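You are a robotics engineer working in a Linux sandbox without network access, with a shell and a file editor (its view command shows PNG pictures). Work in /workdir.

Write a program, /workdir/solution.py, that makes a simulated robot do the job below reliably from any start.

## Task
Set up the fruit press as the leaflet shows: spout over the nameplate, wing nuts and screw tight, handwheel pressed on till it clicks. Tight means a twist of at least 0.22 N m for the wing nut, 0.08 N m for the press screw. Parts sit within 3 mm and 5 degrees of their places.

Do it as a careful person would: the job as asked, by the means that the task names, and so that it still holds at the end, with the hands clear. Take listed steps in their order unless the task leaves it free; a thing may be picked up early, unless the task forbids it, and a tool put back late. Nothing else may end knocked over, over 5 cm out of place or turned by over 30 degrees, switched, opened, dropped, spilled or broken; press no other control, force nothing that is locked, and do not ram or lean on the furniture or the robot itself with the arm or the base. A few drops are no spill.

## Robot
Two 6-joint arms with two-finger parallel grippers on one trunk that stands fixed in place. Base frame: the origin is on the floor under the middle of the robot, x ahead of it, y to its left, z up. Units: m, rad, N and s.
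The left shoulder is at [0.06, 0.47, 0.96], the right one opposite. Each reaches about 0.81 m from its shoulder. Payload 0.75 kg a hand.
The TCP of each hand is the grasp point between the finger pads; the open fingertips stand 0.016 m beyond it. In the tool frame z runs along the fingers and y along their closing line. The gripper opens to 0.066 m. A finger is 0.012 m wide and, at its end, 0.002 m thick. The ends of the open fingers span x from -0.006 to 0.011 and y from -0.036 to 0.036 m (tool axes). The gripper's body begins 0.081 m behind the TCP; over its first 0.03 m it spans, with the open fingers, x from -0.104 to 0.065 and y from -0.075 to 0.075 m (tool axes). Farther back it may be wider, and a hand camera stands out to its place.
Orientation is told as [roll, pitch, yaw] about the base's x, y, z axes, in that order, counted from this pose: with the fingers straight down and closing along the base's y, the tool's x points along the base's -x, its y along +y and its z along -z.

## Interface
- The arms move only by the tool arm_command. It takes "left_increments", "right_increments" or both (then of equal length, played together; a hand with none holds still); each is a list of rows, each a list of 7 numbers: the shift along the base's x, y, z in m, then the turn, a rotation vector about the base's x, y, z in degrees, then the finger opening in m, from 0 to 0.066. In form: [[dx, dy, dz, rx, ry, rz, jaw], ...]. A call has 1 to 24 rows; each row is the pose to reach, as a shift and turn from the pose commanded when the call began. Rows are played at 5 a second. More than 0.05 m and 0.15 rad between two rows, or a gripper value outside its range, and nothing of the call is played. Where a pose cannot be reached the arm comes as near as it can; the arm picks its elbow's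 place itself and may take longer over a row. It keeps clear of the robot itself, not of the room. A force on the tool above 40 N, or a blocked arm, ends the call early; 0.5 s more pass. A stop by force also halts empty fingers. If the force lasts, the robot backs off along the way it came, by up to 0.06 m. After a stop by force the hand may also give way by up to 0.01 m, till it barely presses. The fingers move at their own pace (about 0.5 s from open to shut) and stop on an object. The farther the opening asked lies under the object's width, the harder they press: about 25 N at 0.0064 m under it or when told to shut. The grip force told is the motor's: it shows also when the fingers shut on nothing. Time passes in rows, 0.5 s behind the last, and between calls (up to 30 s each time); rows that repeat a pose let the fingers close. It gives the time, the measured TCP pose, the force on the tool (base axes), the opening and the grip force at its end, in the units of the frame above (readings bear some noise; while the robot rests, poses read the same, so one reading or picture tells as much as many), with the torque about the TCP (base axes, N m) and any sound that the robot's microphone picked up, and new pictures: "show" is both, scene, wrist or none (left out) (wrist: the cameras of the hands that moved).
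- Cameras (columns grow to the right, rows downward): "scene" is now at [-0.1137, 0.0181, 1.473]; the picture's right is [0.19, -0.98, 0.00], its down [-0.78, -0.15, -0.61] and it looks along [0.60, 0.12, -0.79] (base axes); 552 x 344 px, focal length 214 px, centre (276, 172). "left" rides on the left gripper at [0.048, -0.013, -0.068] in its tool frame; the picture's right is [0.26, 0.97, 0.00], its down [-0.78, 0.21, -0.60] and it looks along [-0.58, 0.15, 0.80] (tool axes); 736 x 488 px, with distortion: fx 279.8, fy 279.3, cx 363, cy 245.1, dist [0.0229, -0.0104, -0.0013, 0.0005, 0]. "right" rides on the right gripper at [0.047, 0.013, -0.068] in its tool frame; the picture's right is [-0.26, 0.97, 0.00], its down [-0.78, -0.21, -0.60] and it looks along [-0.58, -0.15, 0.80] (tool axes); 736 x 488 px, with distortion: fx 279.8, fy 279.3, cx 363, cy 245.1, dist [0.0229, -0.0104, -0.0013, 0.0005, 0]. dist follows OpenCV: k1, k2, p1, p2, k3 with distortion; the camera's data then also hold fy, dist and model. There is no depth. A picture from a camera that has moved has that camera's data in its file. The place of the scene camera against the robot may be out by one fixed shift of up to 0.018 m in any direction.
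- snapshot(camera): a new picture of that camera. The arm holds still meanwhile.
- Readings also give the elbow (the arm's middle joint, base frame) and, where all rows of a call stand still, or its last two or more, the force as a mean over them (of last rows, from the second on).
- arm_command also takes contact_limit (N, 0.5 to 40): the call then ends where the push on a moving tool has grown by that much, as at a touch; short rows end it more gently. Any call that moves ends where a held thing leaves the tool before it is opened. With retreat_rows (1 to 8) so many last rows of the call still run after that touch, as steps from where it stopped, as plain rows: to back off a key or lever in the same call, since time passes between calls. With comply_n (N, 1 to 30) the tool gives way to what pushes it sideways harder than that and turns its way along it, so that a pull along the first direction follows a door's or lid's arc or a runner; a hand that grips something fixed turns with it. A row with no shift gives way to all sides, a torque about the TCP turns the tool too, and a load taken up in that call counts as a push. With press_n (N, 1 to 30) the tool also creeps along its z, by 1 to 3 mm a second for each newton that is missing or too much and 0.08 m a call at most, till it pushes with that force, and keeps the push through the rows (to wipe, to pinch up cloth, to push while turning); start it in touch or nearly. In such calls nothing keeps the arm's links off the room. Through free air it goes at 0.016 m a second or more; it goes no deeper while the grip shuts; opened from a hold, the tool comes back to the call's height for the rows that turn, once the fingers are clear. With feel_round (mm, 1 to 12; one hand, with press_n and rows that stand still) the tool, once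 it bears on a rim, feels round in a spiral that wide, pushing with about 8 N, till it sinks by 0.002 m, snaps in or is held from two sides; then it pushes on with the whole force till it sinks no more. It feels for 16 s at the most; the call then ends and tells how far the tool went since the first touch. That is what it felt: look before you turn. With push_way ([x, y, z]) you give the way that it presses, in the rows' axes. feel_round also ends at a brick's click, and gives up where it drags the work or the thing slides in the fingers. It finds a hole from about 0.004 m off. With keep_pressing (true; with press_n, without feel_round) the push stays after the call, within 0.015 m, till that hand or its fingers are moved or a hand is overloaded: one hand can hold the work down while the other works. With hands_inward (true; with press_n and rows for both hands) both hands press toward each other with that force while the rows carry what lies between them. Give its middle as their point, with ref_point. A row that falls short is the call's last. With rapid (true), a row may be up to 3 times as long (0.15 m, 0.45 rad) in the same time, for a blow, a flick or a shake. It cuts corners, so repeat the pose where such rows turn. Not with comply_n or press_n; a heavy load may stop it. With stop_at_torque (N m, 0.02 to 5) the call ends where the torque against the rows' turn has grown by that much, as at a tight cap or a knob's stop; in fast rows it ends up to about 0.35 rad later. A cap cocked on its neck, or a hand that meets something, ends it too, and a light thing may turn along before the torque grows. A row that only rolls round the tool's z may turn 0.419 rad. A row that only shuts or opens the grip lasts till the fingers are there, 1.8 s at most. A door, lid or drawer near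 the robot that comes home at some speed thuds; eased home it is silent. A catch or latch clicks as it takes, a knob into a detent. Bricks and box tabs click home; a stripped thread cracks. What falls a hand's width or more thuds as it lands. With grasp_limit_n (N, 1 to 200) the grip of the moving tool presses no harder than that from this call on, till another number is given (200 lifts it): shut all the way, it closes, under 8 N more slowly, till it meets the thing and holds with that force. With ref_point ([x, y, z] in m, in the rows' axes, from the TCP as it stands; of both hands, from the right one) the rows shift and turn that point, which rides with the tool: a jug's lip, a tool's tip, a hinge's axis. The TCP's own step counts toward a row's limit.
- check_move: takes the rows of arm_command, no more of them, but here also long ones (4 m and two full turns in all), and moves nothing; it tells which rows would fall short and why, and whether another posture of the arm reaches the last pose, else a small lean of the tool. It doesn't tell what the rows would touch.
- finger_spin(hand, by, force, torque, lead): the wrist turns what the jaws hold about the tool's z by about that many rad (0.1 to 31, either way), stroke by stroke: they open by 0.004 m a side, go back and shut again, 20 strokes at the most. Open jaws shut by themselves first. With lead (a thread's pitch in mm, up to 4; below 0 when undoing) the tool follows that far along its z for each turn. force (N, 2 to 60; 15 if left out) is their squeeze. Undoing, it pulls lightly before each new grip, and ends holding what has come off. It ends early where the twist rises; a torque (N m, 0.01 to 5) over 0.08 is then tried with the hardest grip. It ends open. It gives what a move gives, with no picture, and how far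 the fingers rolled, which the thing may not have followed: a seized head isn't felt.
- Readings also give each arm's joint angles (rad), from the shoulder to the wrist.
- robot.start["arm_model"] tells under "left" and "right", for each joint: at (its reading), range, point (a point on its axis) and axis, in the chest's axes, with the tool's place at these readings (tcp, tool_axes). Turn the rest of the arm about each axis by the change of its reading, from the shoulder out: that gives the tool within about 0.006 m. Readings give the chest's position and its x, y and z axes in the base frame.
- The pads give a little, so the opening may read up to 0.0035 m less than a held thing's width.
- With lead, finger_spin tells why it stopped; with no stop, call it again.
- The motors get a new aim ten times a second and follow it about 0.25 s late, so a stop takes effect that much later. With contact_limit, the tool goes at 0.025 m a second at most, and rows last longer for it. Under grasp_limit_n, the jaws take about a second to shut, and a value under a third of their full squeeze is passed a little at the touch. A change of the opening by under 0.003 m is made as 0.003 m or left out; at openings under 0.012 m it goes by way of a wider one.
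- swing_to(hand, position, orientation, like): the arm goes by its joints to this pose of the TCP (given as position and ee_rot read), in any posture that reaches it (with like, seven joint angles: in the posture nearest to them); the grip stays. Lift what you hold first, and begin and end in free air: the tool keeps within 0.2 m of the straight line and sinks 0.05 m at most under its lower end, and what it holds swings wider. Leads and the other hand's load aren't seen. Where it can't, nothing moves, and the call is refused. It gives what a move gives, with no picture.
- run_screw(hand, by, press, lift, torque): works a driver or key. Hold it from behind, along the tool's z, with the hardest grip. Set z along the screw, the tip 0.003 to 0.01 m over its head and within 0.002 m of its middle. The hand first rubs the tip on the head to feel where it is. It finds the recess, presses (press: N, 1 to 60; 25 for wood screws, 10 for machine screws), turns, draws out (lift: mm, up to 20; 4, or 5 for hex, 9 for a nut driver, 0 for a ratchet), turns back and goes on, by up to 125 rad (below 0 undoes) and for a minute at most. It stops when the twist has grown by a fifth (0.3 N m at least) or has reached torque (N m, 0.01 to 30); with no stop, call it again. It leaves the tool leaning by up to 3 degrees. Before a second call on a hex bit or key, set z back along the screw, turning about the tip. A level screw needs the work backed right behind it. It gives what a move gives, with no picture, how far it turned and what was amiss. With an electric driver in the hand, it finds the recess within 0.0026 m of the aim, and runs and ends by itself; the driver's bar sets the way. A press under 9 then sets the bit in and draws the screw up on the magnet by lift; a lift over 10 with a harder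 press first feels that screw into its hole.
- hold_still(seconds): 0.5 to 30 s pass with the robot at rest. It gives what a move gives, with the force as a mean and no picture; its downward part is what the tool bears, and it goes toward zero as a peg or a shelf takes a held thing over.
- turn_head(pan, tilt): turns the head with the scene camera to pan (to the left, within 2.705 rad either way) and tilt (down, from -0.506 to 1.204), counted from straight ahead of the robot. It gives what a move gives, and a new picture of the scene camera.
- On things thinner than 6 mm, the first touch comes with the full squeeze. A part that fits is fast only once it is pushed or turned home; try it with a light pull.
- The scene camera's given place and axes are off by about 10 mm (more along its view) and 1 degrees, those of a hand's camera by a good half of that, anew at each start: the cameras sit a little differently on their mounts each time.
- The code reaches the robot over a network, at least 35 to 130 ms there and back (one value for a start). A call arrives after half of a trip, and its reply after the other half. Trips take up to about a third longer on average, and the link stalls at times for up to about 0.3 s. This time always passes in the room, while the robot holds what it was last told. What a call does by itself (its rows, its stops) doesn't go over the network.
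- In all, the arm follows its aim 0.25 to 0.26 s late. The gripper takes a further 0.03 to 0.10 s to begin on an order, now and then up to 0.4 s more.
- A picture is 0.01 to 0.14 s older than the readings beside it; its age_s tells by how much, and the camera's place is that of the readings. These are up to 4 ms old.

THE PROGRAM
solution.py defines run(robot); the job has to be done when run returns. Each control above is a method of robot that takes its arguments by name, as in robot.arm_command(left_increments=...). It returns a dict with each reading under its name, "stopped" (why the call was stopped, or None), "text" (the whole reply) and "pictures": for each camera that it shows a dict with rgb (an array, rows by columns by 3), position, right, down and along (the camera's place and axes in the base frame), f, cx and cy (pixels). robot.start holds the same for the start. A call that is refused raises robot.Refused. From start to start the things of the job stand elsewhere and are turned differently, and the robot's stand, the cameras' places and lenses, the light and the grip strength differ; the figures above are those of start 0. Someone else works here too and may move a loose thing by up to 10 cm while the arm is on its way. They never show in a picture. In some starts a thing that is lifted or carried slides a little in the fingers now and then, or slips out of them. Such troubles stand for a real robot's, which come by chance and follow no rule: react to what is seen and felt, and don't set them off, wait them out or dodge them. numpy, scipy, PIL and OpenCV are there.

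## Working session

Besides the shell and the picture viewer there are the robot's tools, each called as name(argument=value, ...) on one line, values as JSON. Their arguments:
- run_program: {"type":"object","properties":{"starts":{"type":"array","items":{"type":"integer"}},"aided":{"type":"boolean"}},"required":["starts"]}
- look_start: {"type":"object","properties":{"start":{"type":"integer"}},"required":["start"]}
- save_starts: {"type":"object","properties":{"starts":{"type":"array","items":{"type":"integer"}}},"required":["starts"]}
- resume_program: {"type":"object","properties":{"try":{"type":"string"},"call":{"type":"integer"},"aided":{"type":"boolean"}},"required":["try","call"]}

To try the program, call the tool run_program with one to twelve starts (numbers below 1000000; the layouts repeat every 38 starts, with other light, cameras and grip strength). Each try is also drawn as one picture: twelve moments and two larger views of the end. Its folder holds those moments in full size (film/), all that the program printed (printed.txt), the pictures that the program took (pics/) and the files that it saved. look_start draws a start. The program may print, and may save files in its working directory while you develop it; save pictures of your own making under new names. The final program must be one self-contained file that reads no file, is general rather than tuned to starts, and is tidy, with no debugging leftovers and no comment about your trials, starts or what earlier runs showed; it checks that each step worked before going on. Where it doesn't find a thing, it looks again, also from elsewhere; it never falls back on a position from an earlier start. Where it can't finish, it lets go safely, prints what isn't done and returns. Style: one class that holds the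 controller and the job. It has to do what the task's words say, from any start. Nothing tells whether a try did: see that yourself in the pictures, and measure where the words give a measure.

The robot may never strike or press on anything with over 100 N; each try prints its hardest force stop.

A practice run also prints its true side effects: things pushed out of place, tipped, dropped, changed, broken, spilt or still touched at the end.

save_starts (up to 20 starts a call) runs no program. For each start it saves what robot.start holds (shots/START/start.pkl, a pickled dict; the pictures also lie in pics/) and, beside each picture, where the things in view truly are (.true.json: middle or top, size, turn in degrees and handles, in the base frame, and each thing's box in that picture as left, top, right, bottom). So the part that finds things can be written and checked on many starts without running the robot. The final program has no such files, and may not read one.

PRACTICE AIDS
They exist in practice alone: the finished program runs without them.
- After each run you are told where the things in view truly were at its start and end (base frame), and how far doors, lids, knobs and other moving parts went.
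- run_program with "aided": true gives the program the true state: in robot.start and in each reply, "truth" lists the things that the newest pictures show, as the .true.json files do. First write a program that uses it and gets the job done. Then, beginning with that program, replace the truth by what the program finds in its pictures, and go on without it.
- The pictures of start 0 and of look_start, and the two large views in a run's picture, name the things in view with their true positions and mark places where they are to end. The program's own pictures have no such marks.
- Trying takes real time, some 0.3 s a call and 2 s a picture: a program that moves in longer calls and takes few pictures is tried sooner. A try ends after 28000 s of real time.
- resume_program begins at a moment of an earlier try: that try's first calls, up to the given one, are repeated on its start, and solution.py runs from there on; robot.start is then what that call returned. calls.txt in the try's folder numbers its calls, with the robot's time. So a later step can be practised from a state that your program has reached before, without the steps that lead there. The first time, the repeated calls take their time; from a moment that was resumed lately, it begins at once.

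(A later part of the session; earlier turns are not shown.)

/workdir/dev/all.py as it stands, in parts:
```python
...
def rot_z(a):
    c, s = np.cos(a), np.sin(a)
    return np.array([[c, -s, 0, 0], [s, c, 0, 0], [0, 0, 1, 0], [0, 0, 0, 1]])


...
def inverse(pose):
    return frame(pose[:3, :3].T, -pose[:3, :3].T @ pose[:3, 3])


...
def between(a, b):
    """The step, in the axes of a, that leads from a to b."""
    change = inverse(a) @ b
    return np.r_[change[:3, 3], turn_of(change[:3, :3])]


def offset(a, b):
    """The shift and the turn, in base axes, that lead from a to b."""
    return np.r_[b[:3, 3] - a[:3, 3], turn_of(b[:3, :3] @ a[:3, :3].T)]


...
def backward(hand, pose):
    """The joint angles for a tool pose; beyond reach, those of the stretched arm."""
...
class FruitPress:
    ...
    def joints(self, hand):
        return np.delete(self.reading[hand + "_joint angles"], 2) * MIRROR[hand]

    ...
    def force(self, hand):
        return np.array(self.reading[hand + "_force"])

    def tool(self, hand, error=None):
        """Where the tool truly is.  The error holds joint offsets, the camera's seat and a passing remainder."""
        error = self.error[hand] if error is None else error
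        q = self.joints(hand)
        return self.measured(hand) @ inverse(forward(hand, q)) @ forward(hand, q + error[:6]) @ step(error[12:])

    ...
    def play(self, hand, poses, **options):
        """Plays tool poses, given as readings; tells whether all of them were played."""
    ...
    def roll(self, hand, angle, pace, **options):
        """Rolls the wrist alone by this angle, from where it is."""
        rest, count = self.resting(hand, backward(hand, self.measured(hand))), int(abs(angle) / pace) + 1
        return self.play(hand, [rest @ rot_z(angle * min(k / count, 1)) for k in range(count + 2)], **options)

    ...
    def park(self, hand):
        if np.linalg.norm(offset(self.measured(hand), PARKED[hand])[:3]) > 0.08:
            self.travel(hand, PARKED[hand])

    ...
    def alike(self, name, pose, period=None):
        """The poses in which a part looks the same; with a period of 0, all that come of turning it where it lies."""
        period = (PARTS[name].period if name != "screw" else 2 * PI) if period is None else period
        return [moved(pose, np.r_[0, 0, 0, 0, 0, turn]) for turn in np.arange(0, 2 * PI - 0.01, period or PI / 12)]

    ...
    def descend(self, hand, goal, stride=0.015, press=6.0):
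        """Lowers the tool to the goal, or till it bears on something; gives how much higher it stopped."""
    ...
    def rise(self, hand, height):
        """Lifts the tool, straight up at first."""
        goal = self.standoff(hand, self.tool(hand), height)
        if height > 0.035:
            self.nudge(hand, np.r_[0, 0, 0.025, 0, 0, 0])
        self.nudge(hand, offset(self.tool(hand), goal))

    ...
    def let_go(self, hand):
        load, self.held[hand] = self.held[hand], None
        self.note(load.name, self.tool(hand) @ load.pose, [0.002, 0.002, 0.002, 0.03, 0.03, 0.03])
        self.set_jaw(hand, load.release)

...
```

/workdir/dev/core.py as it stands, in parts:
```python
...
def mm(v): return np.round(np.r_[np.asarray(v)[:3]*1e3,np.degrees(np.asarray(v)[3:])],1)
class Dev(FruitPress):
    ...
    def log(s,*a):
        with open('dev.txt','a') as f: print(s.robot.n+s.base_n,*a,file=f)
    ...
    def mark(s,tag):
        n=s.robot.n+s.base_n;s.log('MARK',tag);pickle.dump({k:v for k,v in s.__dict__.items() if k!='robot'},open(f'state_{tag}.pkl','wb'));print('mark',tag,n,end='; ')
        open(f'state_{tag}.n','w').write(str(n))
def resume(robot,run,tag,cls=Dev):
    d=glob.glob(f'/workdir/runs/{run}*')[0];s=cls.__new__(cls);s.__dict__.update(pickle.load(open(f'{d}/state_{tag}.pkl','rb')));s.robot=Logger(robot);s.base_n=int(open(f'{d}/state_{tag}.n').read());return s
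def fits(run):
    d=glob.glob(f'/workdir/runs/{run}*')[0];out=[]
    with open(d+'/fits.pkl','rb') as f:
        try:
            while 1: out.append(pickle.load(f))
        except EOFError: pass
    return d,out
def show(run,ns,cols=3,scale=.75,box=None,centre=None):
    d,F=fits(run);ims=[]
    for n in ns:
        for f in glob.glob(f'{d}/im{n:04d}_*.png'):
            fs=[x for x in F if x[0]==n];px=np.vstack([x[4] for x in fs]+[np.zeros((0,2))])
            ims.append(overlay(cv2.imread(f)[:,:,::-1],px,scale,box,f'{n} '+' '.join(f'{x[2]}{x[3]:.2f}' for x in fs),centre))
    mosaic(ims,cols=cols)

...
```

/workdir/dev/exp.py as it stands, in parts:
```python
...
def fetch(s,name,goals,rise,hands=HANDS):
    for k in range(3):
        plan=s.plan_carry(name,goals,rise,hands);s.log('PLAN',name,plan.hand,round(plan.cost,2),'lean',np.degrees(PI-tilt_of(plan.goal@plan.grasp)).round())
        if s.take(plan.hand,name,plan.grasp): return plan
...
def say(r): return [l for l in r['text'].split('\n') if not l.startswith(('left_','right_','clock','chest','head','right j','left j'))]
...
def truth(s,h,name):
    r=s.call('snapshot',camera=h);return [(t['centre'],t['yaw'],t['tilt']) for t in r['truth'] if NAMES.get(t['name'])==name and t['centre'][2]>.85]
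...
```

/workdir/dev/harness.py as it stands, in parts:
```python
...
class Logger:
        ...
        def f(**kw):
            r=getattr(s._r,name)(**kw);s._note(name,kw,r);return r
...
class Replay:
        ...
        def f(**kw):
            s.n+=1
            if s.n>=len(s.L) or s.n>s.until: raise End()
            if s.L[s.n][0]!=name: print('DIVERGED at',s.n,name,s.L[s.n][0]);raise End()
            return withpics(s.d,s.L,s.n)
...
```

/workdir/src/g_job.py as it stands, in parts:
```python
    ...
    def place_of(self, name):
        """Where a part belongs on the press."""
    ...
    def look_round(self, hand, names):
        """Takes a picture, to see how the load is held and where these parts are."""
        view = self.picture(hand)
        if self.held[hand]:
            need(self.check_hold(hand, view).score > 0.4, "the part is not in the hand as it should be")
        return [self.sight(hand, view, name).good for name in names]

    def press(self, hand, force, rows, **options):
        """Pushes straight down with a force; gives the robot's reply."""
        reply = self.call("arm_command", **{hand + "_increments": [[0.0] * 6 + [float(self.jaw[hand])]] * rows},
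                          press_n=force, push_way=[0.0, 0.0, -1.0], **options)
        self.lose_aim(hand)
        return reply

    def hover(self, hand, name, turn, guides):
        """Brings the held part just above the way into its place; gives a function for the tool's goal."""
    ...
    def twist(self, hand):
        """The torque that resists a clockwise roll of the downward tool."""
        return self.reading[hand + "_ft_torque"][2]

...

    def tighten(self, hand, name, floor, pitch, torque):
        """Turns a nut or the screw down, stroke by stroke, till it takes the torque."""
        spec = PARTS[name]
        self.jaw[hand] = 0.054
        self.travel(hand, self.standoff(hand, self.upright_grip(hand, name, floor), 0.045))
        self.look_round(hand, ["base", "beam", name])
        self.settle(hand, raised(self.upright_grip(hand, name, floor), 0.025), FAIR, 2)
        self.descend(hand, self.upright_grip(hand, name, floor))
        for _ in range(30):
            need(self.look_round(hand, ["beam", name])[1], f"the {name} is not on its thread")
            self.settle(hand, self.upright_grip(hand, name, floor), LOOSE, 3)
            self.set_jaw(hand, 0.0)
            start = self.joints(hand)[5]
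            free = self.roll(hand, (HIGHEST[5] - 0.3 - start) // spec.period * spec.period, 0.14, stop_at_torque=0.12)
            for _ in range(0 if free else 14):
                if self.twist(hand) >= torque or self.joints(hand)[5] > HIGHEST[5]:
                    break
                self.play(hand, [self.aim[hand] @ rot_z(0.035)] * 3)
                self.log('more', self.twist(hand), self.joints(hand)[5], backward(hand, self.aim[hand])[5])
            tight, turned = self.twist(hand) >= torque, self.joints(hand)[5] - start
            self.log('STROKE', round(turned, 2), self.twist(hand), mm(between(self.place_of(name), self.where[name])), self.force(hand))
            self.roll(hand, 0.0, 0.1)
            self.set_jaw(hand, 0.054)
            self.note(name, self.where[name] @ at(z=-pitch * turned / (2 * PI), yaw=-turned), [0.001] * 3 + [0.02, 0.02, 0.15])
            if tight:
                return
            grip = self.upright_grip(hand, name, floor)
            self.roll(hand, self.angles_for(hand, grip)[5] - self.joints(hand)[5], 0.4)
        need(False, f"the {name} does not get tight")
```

```bash
cd /workdir; cut -c1-170 runs/029_start94/dev.txt | grep -v "settle True 0" | head -60;  grep STROKE runs/029_start94/dev.txt | tail -5
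```

```text
477 sight right base 0.83 147 1.5 True [0.6 0.3 0.2]
477 sight right beam 0.82 104 1.8 True [-0.4 -0.1  0.4]
477 sight right nut2 0.72 82 0.8 True [-0.3  0.1  0.6]
478 settle True 1 [ 1.3 -0.2 16.8 -0.4  0.6 -0.1] -> [-0.1  1.   0.3 -0.2  0.2  0.2]
481 descend 3 [-0.4 -0.1  0.5 -0.1  0.  -0.3] [-3.4 -3.8 -0.9]
482 sight right beam 0.89 69 0.9 True [ 0.1 -0.4 -0.2]
482 sight right nut2 0.78 79 1.3 True [0.1 0.2 0.2]
485 STROKE 3.14 0.05 [-0.  -0.2  7.5  0.   0.4 74.8] [-0.5  0.4 -0.1]
489 sight right beam 0.85 65 0.5 True [ 0.  -0.1 -0.1]
489 sight right nut2 0.87 79 0.5 True [-0.2  0.3 -0.3]
492 STROKE 3.14 0.01 [  -0.3   -0.4    6.7   -0.1    0.1 -105.1] [1.1 0.6 1.1]
496 sight right beam 0.88 69 0.5 True [-0.   0.1 -0.1]
496 sight right nut2 0.84 79 0.3 True [-0.1  0.1 -0.2]
499 STROKE 3.14 0.05 [-0.4 -0.4  5.9 -0.  -0.2 75.4] [1.6 1.4 0.9]
503 sight right beam 0.85 73 0.6 True [-0.1 -0.2  0. ]
503 sight right nut2 0.88 79 0.2 True [-0.2 -0.   0.1]
504 settle True 1 [-0.1 -1.3  2.6 -0.2  0.3 -0.4] -> [ 1.  -0.2  1.8  0.2 -0.1 -0.1]
507 STROKE 3.14 0.01 [  -0.4   -0.6    5.3    0.1   -0.  -104.1] [-0.5 -0.8 -1.1]
511 sight right beam 0.85 73 0.6 True [ 0.   0.2 -0. ]
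511 sight right nut2 0.88 79 0.1 True [ 0.  -0.  -0.1]
514 STROKE 3.14 0.04 [-0.3 -0.5  4.6 -0.1 -0.2 76.5] [4.4 3.7 4.5]
518 sight right beam 0.85 72 0.5 True [-0.  -0.2 -0. ]
518 sight right nut2 0.89 79 0.2 True [-0.   0.1 -0.2]
519 settle True 1 [ 0.2 -1.8  2.  -0.2 -0.3 -0.3] -> [-0.4 -1.2 -0.8 -0.2 -0.1 -0.1]
522 STROKE 3.14 0.08 [  -0.4   -0.6    3.8    0.1   -0.2 -103.4] [1.9 1.2 0.4]
526 sight right beam 0.83 71 0.5 True [-0.1  0.1  0. ]
526 sight right nut2 0.87 79 0.2 True [-0.1 -0.1 -0.1]
528 STOP arm_command stopped in row 17 (right hand): the torque grew by the amount asked; the commanded pose is now the measured one ['stopped in row 17 (right hand): the
529 more -0.01 -0.23 -0.21612921967211943
530 more 0.06 -0.195 -0.18112921967211945
531 more 0.05 -0.166 -0.14612921967211948
532 more 0.04 -0.124 -0.11112921967211943
533 more 0.06 -0.084 -0.07612921967211937
534 more 0.05 -0.058 -0.04112921967211935
535 more 0.03 -0.017 -0.006129219672119359
536 more 0.04 0.016 0.02887078032788067
537 more 0.01 0.056 0.06387078032788071
538 more 0.05 0.08 0.09887078032788066
539 more 0.03 0.124 0.13387078032788063
540 more 0.08 0.154 0.1688707803278807
541 more 0.01 0.19 0.2038707803278807
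542 more 0.05 0.232 0.23887078032788078
542 STROKE 2.33 0.05 [-0.3 -0.7  3.1 -0.2 -0.1 77. ] [-0.9 -1.5  0.1]
546 sight right beam 0.75 29 0.7 True [-0.1  0.7 -0.2]
546 sight right nut2 0.72 83 1.4 True [ 0.8 -1.2  0.2]
548 STROKE -0.0 -0.02 [  0.8   0.1   2.9  -0.5  -0.1 -55.9] [0.4 0.5 0.3]
552 sight right beam 0.79 35 0.4 True [ 0.1  0.1 -0. ]
552 sight right nut2 0.74 84 0.3 True [-0.1 -0.1  0.2]
554 STROKE -0.0 -0.01 [  0.9  -0.    3.1  -0.3  -0.1 -55. ] [-1.3 -2.2  0.5]
558 sight right beam 0.79 35 0.4 True [-0.1  0.  -0.1]
558 sight right nut2 0.75 84 0.2 True [ 0.   0.1 -0.1]
560 STROKE 0.0 -0.02 [  0.8  -0.    3.   -0.4  -0.3 -55.2] [-1.  -0.1  0.5]
564 sight right beam 0.78 35 0.4 True [ 0.1 -0.1  0. ]
564 sight right nut2 0.77 84 0.2 True [-0.1 -0.1  0. ]
566 STROKE -0.0 0.02 [  0.9  -0.1   3.1  -0.3  -0.3 -54.8] [-1.9 -2.9  0.1]
570 sight right beam 0.78 35 0.2 True [ 0.1  0.1 -0. ]
570 sight right nut2 0.72 85 0.3 True [-0.1 -0.2  0.1]
572 STROKE -0.01 0.02 [  1.1  -0.2   3.2  -0.   -0.3 -54.4] [-2.3 -0.9 -0.7]
576 sight right beam 0.77 35 0.2 True [ 0.   0.  -0.1]
576 sight right nut2 0.74 85 0.1 True [ 0. -0. -0.]
658 STROKE 0.0 0.01 [  1.   -0.4   3.5  -0.4  -1.  -51.4] [0.3 0.7 0.8]
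664 STROKE 0.0 -0.01 [  0.9  -0.4   3.6  -0.2  -1.  -51.2] [-1.2 -1.5 -1. ]
671 STROKE 0.0 -0.01 [  1.1  -0.5   3.6  -0.1  -1.  -51.2] [ 2.4  2.6 -0.2]
677 STROKE 0.0 0.0 [  1.2  -0.4   3.5   0.1  -1.1 -51. ] [-0.9 -0.3  0.3]
683 STROKE 0.0 -0.04 [  1.1  -0.4   3.4   0.1  -1.3 -50.6] [-1.1 -0.5 -0.3]
```

```bash
cd /workdir; python3 - <<'EOF'
p='src/g_job.py';t=open(p).read()
i=t.index("            free = self.roll");j=t.index("            tight, turned")
t=t[:i]+'''            self.stroke(hand, torque)
'''+t[j:]
t=t.replace('''    def tighten(''','''    def stroke(self, hand, torque):
        """Rolls the wrist on to the end of its range, by small steps once it meets resistance, or till the torque is there."""
        for _ in range(40):
            left = HIGHEST[5] - 0.35 - self.joints(hand)[5]
            resisting = self.twist(hand) > 0.11
            if self.twist(hand) >= torque or left < (-0.3 if resisting else 0.1):
                return
            if resisting or not self.roll(hand, left, 0.14, stop_at_torque=0.15):
                self.play(hand, [self.aim[hand] @ rot_z(0.03 if resisting else 0.05)] * 3)
                self.log('more', self.twist(hand), self.joints(hand)[5], backward(hand, self.aim[hand])[5])

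    def tighten(''')
open(p,'w').write(t)
EOF
```

```text
(no output)
```

resume_program(try="028_start94", call=474, aided=true)

```text
start 94: the program ran to its end; ended at 869 s after 126 calls; force stops 0; side effects: press screw is still touched; picture: runs/030_start94/film.png
truly, at the start (base frame, m): press base middle [0.426, -0.032, 0.833], turned -95.0 degrees; juice pan middle [0.551, 0.318, 0.752], turned 83.0 degrees; slatted basket middle [0.321, -0.402, 0.775], turned 116.0 degrees; apple pulp bag middle [0.491, -0.27, 0.77], turned -98.0 degrees; pressing plate middle [0.364, 0.401, 0.763], turned -83.0 degrees; thrust block middle [0.279, 0.267, 0.753], turned 10.0 degrees; press beam middle [0.28, -0.022, 0.752], turned -94.0 degrees; wing nut middle [0.431, 0.173, 0.75], turned -161.0 degrees; wing nut middle [0.335, 0.144, 0.75], turned -70.0 degrees; press screw middle [0.549, -0.436, 0.751], turned 102.0 degrees; handwheel middle [0.313, -0.225, 0.75], turned -46.0 degrees; screw holder middle [0.396, -0.275, 0.765], turned -90.0 degrees; fruit press leaflet middle [0.707, -0.029, 0.873], turned -91.0 degrees
truly, at the end (base frame, m): press base middle [0.425, -0.032, 0.833], turned -95.0 degrees; juice pan middle [0.411, -0.032, 0.782], turned -94.0 degrees; slatted basket middle [0.425, -0.033, 0.809], turned -155.0 degrees; pressing plate middle [0.425, -0.033, 0.839], turned -170.0 degrees; thrust block middle [0.426, -0.032, 0.865], turned 70.0 degrees; press beam middle [0.426, -0.032, 0.902], turned -95.0 degrees; wing nut middle [0.433, 0.068, 0.916], turned 104.0 degrees; wing nut middle [0.417, -0.131, 0.916], turned 122.0 degrees; press screw middle [0.426, -0.032, 0.923], turned -154.0 degrees; handwheel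 middle [0.313, -0.225, 0.75], turned -46.0 degrees; screw holder middle [0.396, -0.275, 0.765], turned -90.0 degrees; fruit press leaflet middle [0.707, -0.029, 0.873], turned -91.0 degrees
mark n2 570; mark sheld 580; mark sh 593; mark sd 600;
```

```bash
cd /workdir; cut -c1-150 runs/030_start94/dev.txt | grep -v "settle True 0" | awk '$1>535'; python3 - <<'EOF'
import sys; sys.path.insert(0,'/workdir/dev')
from core import *
d,F=fits('030');ns=sorted({f[0] for f in F if f[2]=='screw'});print(ns);show('030',ns[1:],3,1.3,(600,420))
EOF
```

```text
536 STROKE 3.15 0.07 [  1.2  -0.3   4.    0.5   0.4 174.4] [-1.3 -1.1  0.9]
540 sight right beam 0.8 172 0.5 True [-0.   0.1 -0.1]
540 sight right nut2 0.79 87 0.3 True [ 0.1  0.  -0. ]
543 STROKE 3.13 0.04 [ 1.2 -0.2  3.4 -0.1  0.1 -6. ] [-1.5 -1.3 -2.4]
547 sight right beam 0.79 172 0.7 True [0.1 0.1 0. ]
547 sight right nut2 0.72 84 0.6 True [-0.2 -0.4 -0.4]
550 STROKE 3.16 0.06 [  1.6  -0.4   2.4   0.1   0.1 174.7] [-1.9 -0.2 -1.1]
554 sight right beam 0.79 172 0.6 True [ 0. -0. -0.]
554 sight right nut2 0.77 85 0.5 True [0.3 0.2 0.3]
557 STROKE 3.13 0.02 [ 1.4 -0.1  2.  -0.   0.  -5.8] [-1.5 -2.2  0.4]
561 sight right beam 0.79 173 1.1 True [ 0.1 -0.1 -0.4]
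561 sight right nut2 0.73 83 0.1 True [ 0. -0.  0.]
564 STROKE 3.11 0.48 [  1.4  -0.1   1.5  -0.1  -0.1 174.4] [-4.2 -4.3  0.4]
569 sight right base 0.84 60 1.3 True [-1.  -0.2  0.3]
569 sight right beam 0.79 43 0.3 True [0.1 0.  0. ]
569 sight right nut2 0.32 81 1.2 False [0. 0. 0.]
569 AT [ 1.4 -0.1  0.8  0.1 -0.1 -3.8]
570 MARK n2
570 PLAN screw right last 1.99 lean 36.0 drawback 0 1.1 s
572 sight right screw 0.72 129 2.6 True [-1.1 -3.4 -0.5]
574 sight right screw 0.74 128 1.1 True [ 0.1 -0.5  0.5]
575 settle True 1 [ 0.2  0.7  8.7 -0.  -0.1  0.1] -> [ 0.5  0.5 -0.  -0.2 -0.1  0.1]
578 descend 3 [-0.4 -0.6 -1.1 -0.   0.2 -0. ] [-5.6  1.1  1.7]
580 MARK sheld
581 hold screw 0.86 114 [-0.1  0.4  0.1  0.4  0.3  0. ] w 0.0277
583 hold screw 0.89 114 [ 1.  -0.2 -0.3 -0.1 -0.2 -0.1] w 0.0277
583 sight right base 0.58 16 0.4 False [0. 0. 0.]
583 sight right beam 0.76 100 1.4 True [-0.1  0.8  0.7]
586 descend 3 [-0.1 -0.8 -0.3 -0.1  0.3  0.1] [ 3.1  4.3 -1. ]
587 hold screw 0.87 114 [ 0.1 -0.1  0.  -0.  -0.1 -0.1] w 0.0277
587 sight right base 0.77 22 0.4 False [0. 0. 0.]
587 sight right beam 0.69 113 0.7 True [0.1 0.3 0.1]
589 descend 2 [-0.5 -0.9  0.3  0.1  0.1 -0.1] [-1.7 -2.2 -0.2]
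593 settle True 4 [-0.5 -0.9  0.3  0.1  0.1 -0.1] -> [ 0.1 -0.6 -0.6 -0.2 -0.2  0.1]
593 MARK sh
599 descend 6 [ 0.1  0.4  1.5  0.  -0.1 -0.3] [-2.9 -1.6  6.5]
599 short 0.0014611227755049194
600 hold screw 0.9 94 [-0.2 -0.   0.   0.  -0.1  1.1] w 0.0277
600 MARK sd
[98, 100, 107, 109, 113, 126]
```

View /workdir/dev/v.png

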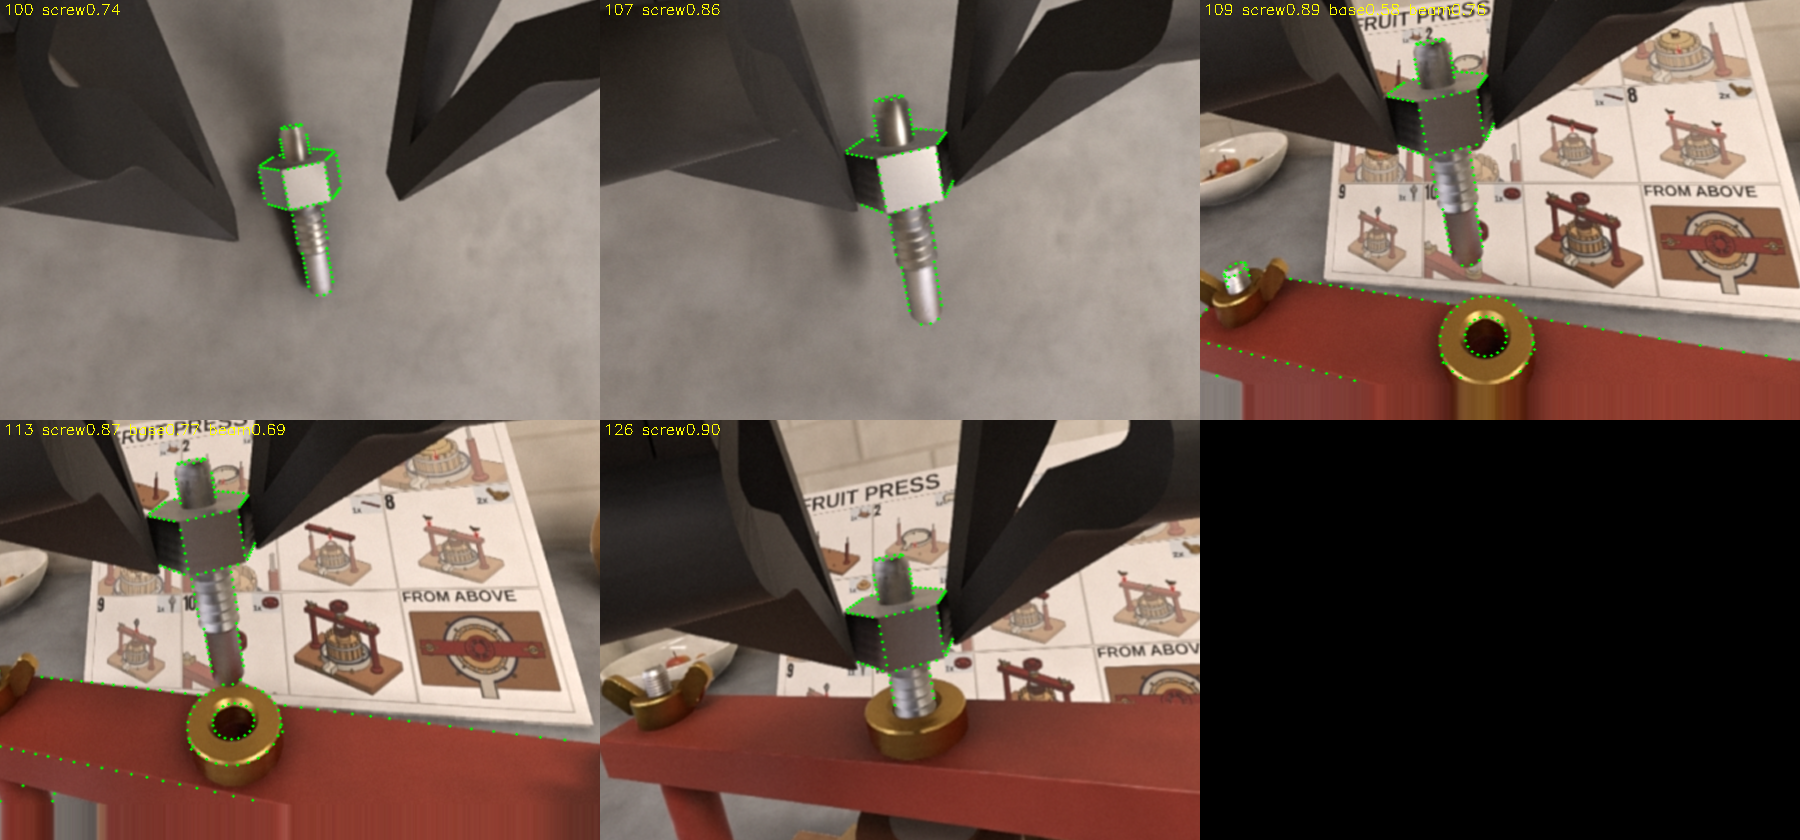

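```bash
cd /workdir; python3 - <<'EOF'
p='src/g_job.py';t=open(p).read()
t=t.replace("def stroke(self, hand, torque):","def stroke(self, hand, torque, pace):").replace("self.roll(hand, left, 0.14, stop_at_torque=0.15)","self.roll(hand, left, pace, stop_at_torque=0.15)")
t=t.replace("            self.stroke(hand, torque)\n","            self.stroke(hand, torque, 0.14 if self.where[name][2, 3] - self.place_of(name)[2, 3] > 0.003 else 0.07)\n")
open(p,'w').write(t)
EOF
cat > solution.py <<'EOF'
import sys; sys.path.insert(0,'/workdir/dev')
from exp import *
def run(robot):
    s=resume(robot,'030','sd');h='right';name='screw'
    s.let_go(h);s.look_round(h,['beam',name]);s.rise(h,.04);s.look_round(h,['base','beam',name]);s.log('AT',mm(between(s.place_of(name),s.where[name])),truth(s,h,'screw'));s.mark('son')
    s.tighten(h,name,s.where['beam'][2,3]+.0236+.003,.0015,.2)
    s.rise(h,.05);s.look_round(h,['base','beam',name]);s.log('AT',mm(between(s.place_of(name),s.where[name])),truth(s,h,'screw'));s.mark('st')
    name='wheel';spec=PARTS[name]
    plan=s.fetch(name,s.alike(name,s.place_of(name),0),spec.entry+.012);h=plan.hand
    goal=s.hover(h,name,inverse(s.place_of(name))@plan.goal,['beam','screw']);s.mark('wh')
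    s.log('short',s.descend(h,goal(0),.005));s.look_round(h,[]);s.mark('wd')
    for f in (8,16,26):
        r=s.press(h,f,15);s.log('PRESS',f,mm(offset(goal(),s.tool(h))),s.force(h),say(r),truth(s,h,'wheel'))
    s.let_go(h);s.rise(h,.05);s.look_round(h,['beam',name]);s.log('AT',mm(between(s.place_of(name),s.where[name])));s.park(h)
EOF
```

```text
(no output)
```

resume_program(try="030_start94", call=600, aided=true)

```text
start 94: the program ran to its end; ended at 1092 s after 128 calls; force stops 0; side effects: none; picture: runs/031_start94/film.png
truly, at the start (base frame, m): press base middle [0.426, -0.032, 0.833], turned -95.0 degrees; juice pan middle [0.551, 0.318, 0.752], turned 83.0 degrees; slatted basket middle [0.321, -0.402, 0.775], turned 116.0 degrees; apple pulp bag middle [0.491, -0.27, 0.77], turned -98.0 degrees; pressing plate middle [0.364, 0.401, 0.763], turned -83.0 degrees; thrust block middle [0.279, 0.267, 0.753], turned 10.0 degrees; press beam middle [0.28, -0.022, 0.752], turned -94.0 degrees; wing nut middle [0.431, 0.173, 0.75], turned -161.0 degrees; wing nut middle [0.335, 0.144, 0.75], turned -70.0 degrees; press screw middle [0.549, -0.436, 0.751], turned 102.0 degrees; handwheel middle [0.313, -0.225, 0.75], turned -46.0 degrees; screw holder middle [0.396, -0.275, 0.765], turned -90.0 degrees; fruit press leaflet middle [0.707, -0.029, 0.873], turned -91.0 degrees
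truly, at the end (base frame, m): press base middle [0.425, -0.032, 0.833], turned -95.0 degrees; juice pan middle [0.411, -0.032, 0.782], turned -94.0 degrees; slatted basket middle [0.425, -0.032, 0.809], turned -155.0 degrees; pressing plate middle [0.425, -0.032, 0.839], turned -170.0 degrees; thrust block middle [0.426, -0.032, 0.865], turned 70.0 degrees; press beam middle [0.426, -0.031, 0.902], turned -95.0 degrees; wing nut middle [0.433, 0.068, 0.916], turned 104.0 degrees; wing nut middle [0.417, -0.131, 0.916], turned 122.0 degrees; handwheel middle [0.426, -0.032, 0.945], turned 82.0 degrees; screw holder middle [0.396, -0.275, 0.765], turned -90.0 degrees
mark son 606; mark st 693; mark wh 709; mark wd 717;
```

```bash
cd /workdir; cut -c1-330 runs/031_start94/dev.txt | grep -v "settle True 0\|sight right beam"
```

```text
602 sight right screw 0.88 105 0.2 True [-0.3 -0.4 -0.2]
605 sight right base 0.56 19 0.7 False [0. 0. 0.]
605 sight right screw 0.87 100 1.1 True [-0.   0.1  0.3]
606 AT [ -0.1   0.   16.4   0.1  -0.2 120.6] [([0.426, -0.032, 0.923], -154.0, 0)]
606 MARK son
609 sight right base 0.79 117 1.6 True [-1.3  0.1 -0.1]
609 sight right screw 0.94 94 0.4 True [ 0.1  0.  -0. ]
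611 settle False 2 [-18.3 -23.2  19.9  -0.1   0.    0.2] -> [-2.6 -2.  -1.5 -0.1 -0.  -0.1]
613 descend 2 [ 0.2  0.7 -1.3 -0.4  0.2 -0. ] [6.1 7.  0.5]
614 sight right screw 0.88 100 1.6 True [-0.  -0.3  0. ]
616 STOP arm_command stopped in row 7 (right hand): the torque grew by the amount asked; the commanded pose is now the measured one ['stopped in row 7 (right hand): the torque grew by the amount asked; the commanded pose is now the measured one']
617 more 0.03 -1.532 -1.5256795232635343
619 STROKE 4.71 0.04 [ -0.1   0.1  16.4   0.1  -0.1 120.7] [-3.7 -5.1 -6.9]
623 sight right screw 0.98 98 0.6 True [0.1 0.2 0.6]
626 settle False 3 [ 0.2 -0.3 -4.5 -0.2 -0.2 -0.1] -> [-0.2  0.2  2.6  0.1 -0.2 -0. ]
628 STOP arm_command stopped in row 6 (right hand): the torque grew by the amount asked; the commanded pose is now the measured one ['stopped in row 6 (right hand): the torque grew by the amount asked; the commanded pose is now the measured one']
629 more 0.02 -2.098 -2.0855258285087865
631 STROKE 5.23 0.05 [  -0.3    0.2   15.8    0.1   -0.2 -149.1] [-1.4 -0.9 -2.4]
635 sight right screw 0.98 100 0.2 True [-0.1  0.1 -0.1]
637 settle True 2 [ 0.4  0.  -0.9 -0.4 -0.5 59.8] -> [ 0.4 -0.6 -1.8  0.   0.   0.3]
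640 STROKE 4.2 0.02 [ -0.4   0.1  14.5  -0.3  -0.1 -88.5] [-0.8  0.3 -1.6]
644 sight right screw 0.99 99 0.2 True [ 0.1  0.  -0.1]
646 STOP arm_command stopped in row 4 (right hand): the torque grew by the amount asked; the commanded pose is now the measured one ['stopped in row 4 (right hand): the torque grew by the amount asked; the commanded pose is now the measured one']
647 more 0.06 -2.426 -2.41825883972811
649 STROKE 5.23 0.01 [-0.4  0.2 13.3 -0.2  0.2 30.6] [3.5 4.6 5.4]
653 sight right screw 1.0 98 0.3 True [-0.   0.1 -0.2]
654 settle True 1 [-1.   0.5 -3.8 -0.1  0.3 -0.1] -> [-0.6 -0.8 -1.8 -0.3  0.2 -0.1]
657 STROKE 5.24 0.05 [-0.5  0.2 11.9  0.1  0.3 90.9] [5.7 6.3 5.9]
661 sight right screw 0.98 98 0.2 True [ 0.1 -0.1 -0.2]
662 settle True 1 [-0.5 -0.  -3.9  0.1 -0.1 -0.1] -> [-0.9 -0.5 -1.8  0.1  0.  -0.1]
664 STOP arm_command stopped in row 7 (right hand): the torque grew by the amount asked; the commanded pose is now the measured one ['stopped in row 7 (right hand): the torque grew by the amount asked; the commanded pose is now the measured one']
665 more 0.01 -2.084 -2.0683686305816735
667 STROKE 5.23 0.01 [ -0.5   0.2  10.4   0.3   0.2 150.8] [-4.4 -5.2 -4.4]
671 sight right screw 0.97 97 0.3 True [ 0.  -0.2 -0.2]
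673 settle True 2 [ -0.2  -0.7 -11.8  -0.3  -0.2  59.7] -> [ 0.1 -0.9 -1.   0.1  0.1  0.2]
676 STROKE 4.2 0.04 [  -0.3    0.3    9.    -0.1   -0.1 -148.5] [5.8 5.9 3.5]
680 sight right screw 0.98 100 0.2 True [0.  0.2 0. ]
683 settle False 3 [-0.4 -0.2  3.   0.1  0.1 -0.5] -> [ -0.1  -0.2 -10.3  -0.5   0.4  -0.1]
686 STOP arm_command stopped in row 8 (right hand): the torque grew by the amount asked; the commanded pose is now the measured one ['stopped in row 8 (right hand): the torque grew by the amount asked; the commanded pose is now the measured one']
687 more 0.33 1.356 1.4049542510127904
687 STROKE 4.1 0.33 [ -0.5   0.3   8.   -0.2   0.2 -29. ] [-5.1 -6.5  0.4]
692 sight right base 0.77 116 1.1 True [-0.7 -0.4 -0.3]
692 sight right screw 0.93 73 0.8 True [-0.7  0.1  0. ]
693 AT [-0.5 -0.4  7.1  0.2 -0.1 97.4] [([0.426, -0.032, 0.913], -177.0, 0)]
693 MARK st
693 PLAN wheel right last 0.62 lean 12.0 drawback 0.0 0.3 s
695 sight right wheel 0.94 128 0.8 True [ 0.7  0.6 -0.8]
697 sight right wheel 0.92 128 0.4 True [ 0.2 -0.1 -0.1]
698 settle True 1 [ 0.5  0.8  7.5 -0.2 -0.1  0.3] -> [ 0.1  0.  -0.3 -0.2 -0.   0.4]
701 descend 3 [-0.8 -1.2 -0.3 -0.4  0.3 -0. ] [ 0.2 -0.7  2.8]
704 hold wheel 0.88 115 [ 0.3  0.   0.6  0.6 -0.3 -0. ] w 0.0533
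706 hold wheel 0.9 115 [-0.1  0.  -0.   0.1  0.1  0. ] w 0.0533
706 sight right screw 0.72 46 2.2 True [ 0.3 -0.4 -1.2]
707 descend 1 [ 0.1  0.2 -0.  -0.4  0.2 -0.1] [1.1 1.5 1.6]
708 hold wheel 0.82 115 [-0.3  0.3  0.4  0.4  0.1 -0. ] w 0.0533
708 sight right screw 0.27 15 0.2 False [0. 0. 0.]
709 descend 1 [ 0.2 -0.6 -2.4 -0.5  0.6  0.2] [5.4 5.3 0.3]
709 MARK wh
716 descend 7 [-0.3 -0.2  2.6  0.2  0.1 -0. ] [-2.2 -2.9  8.7]
716 short 0.0025892000917970837
717 hold wheel 0.83 115 [ 0.2 -0.  -0.1  0.1 -0.1  0. ] w 0.0533
717 MARK wd
719 PRESS 8 [-0.   0.   2.4  0.4  0.2 -0. ] [-3.7 -4.3 10.1] [] [([0.426, -0.031, 0.945], 25.0, 1)]
721 PRESS 16 [ 0.1  0.   2.1  1.  -0.4 -0.1] [-3.  -6.3 16.4] [] [([0.426, -0.031, 0.945], 25.0, 1)]
723 PRESS 26 [  4.1   5.2 -28.5   2.3  -1.9   0.7] [-4.9 -6.1 26.4] [] [([0.426, -0.031, 0.945], 26.0, 1)]
724 STOP arm_command None ["right hand out of reach, approached as far as the arm can: row 1 (row 1: the arm can't take that pose from this posture; short by 0.0 m and 0.052 rad)"]
727 sight right wheel 0.21 78 2.1 False [0. 0. 0.]
727 AT [ -6.3   4.1 -28.4   3.7  -1.5 150.7]
```

View /workdir/runs/031_start94/film.png

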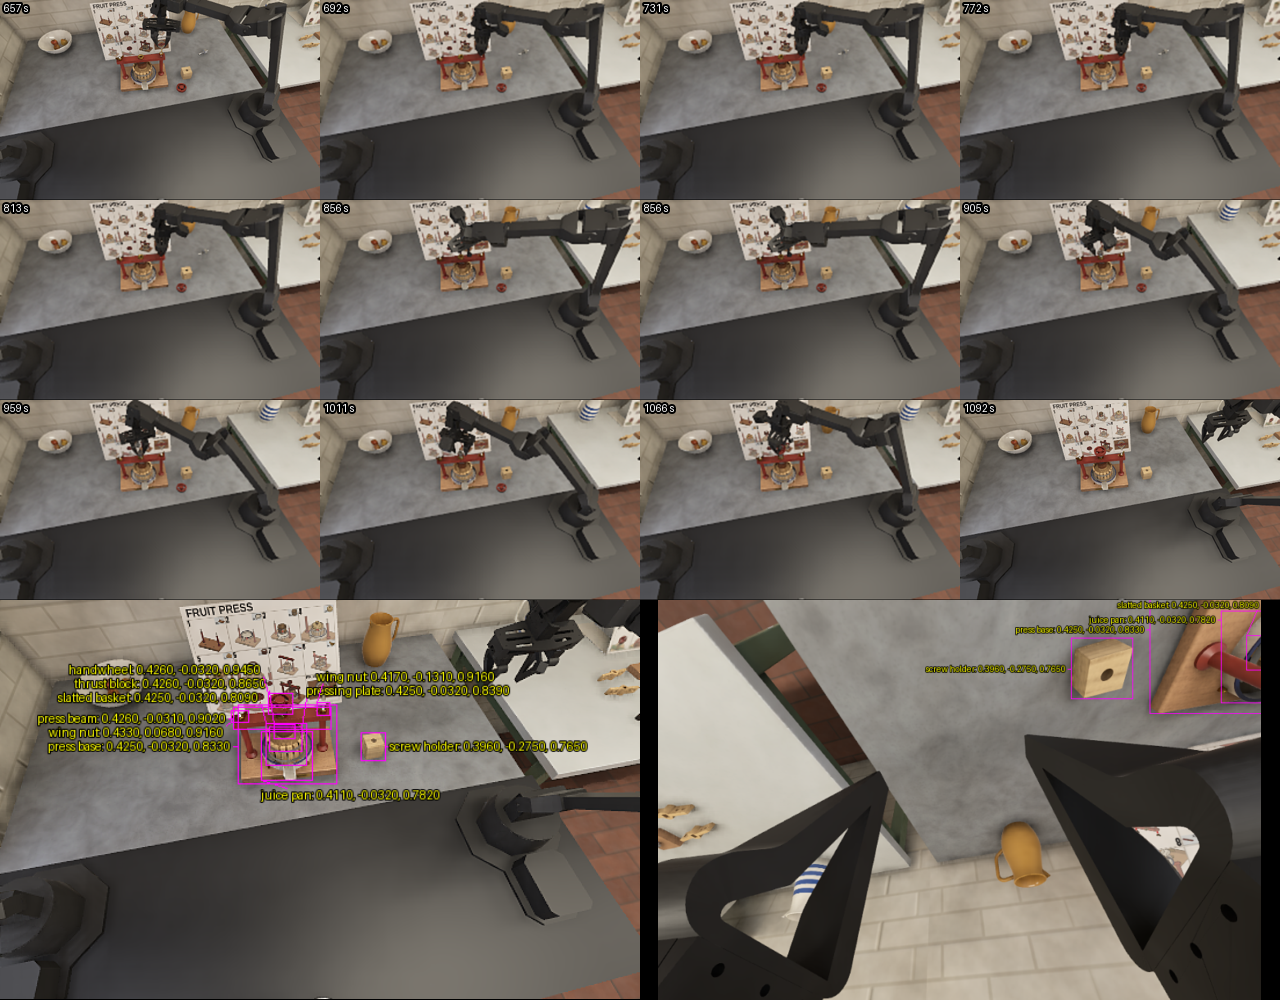

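```bash
cd /workdir; ls; wc -l src/*.py dev/*.py; cat solution.py | head -80; ls runs | tail
```

```text
dev
pics
runs
shots
solution.py
src
start0
   259 src/a_geom.py
    26 src/b_grip.py
   136 src/b_parts.py
   119 src/c_cam.py
    12 src/d_const.py
   325 src/e_ctl.py
   193 src/f_skill.py
    77 src/f_tow.py
    85 src/g_job.py
  1232 dev/all.py
    86 dev/core.py
    17 dev/core0.py
    11 dev/crop.py
    82 dev/exp.py
    31 dev/exp_put.py
    48 dev/fitdims.py
    49 dev/harness.py
    24 dev/lag.py
    18 dev/lays.py
    93 dev/lib.py
    16 dev/mos.py
    59 dev/parts0.py
     3 dev/plans.py
    23 dev/plotlay.py
    41 dev/settle_test.py
    23 dev/shapes0.py
    15 dev/t1.py
    22 dev/t2.py
    30 dev/t3.py
    32 dev/t4.py
    10 dev/t5.py
    34 dev/t6.py
     7 dev/t7.py
    11 dev/tab.py
   152 dev/vis.py
  3401 total
import sys; sys.path.insert(0,'/workdir/dev')
from exp import *
def run(robot):
    s=resume(robot,'030','sd');h='right';name='screw'
    s.let_go(h);s.look_round(h,['beam',name]);s.rise(h,.04);s.look_round(h,['base','beam',name]);s.log('AT',mm(between(s.place_of(name),s.where[name])),truth(s,h,'screw'));s.mark('son')
    s.tighten(h,name,s.where['beam'][2,3]+.0236+.003,.0015,.2)
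    s.rise(h,.05);s.look_round(h,['base','beam',name]);s.log('AT',mm(between(s.place_of(name),s.where[name])),truth(s,h,'screw'));s.mark('st')
    name='wheel';spec=PARTS[name]
    plan=s.fetch(name,s.alike(name,s.place_of(name),0),spec.entry+.012);h=plan.hand
    goal=s.hover(h,name,inverse(s.place_of(name))@plan.goal,['beam','screw']);s.mark('wh')
    s.log('short',s.descend(h,goal(0),.005));s.look_round(h,[]);s.mark('wd')
    for f in (8,16,26):
        r=s.press(h,f,15);s.log('PRESS',f,mm(offset(goal(),s.tool(h))),s.force(h),say(r),truth(s,h,'wheel'))
    s.let_go(h);s.rise(h,.05);s.look_round(h,['beam',name]);s.log('AT',mm(between(s.place_of(name),s.where[name])));s.park(h)
022_start94
023_start94
024_start23
025_start94
026_start94
027_start11
028_start94
029_start94
030_start94
031_start94
```

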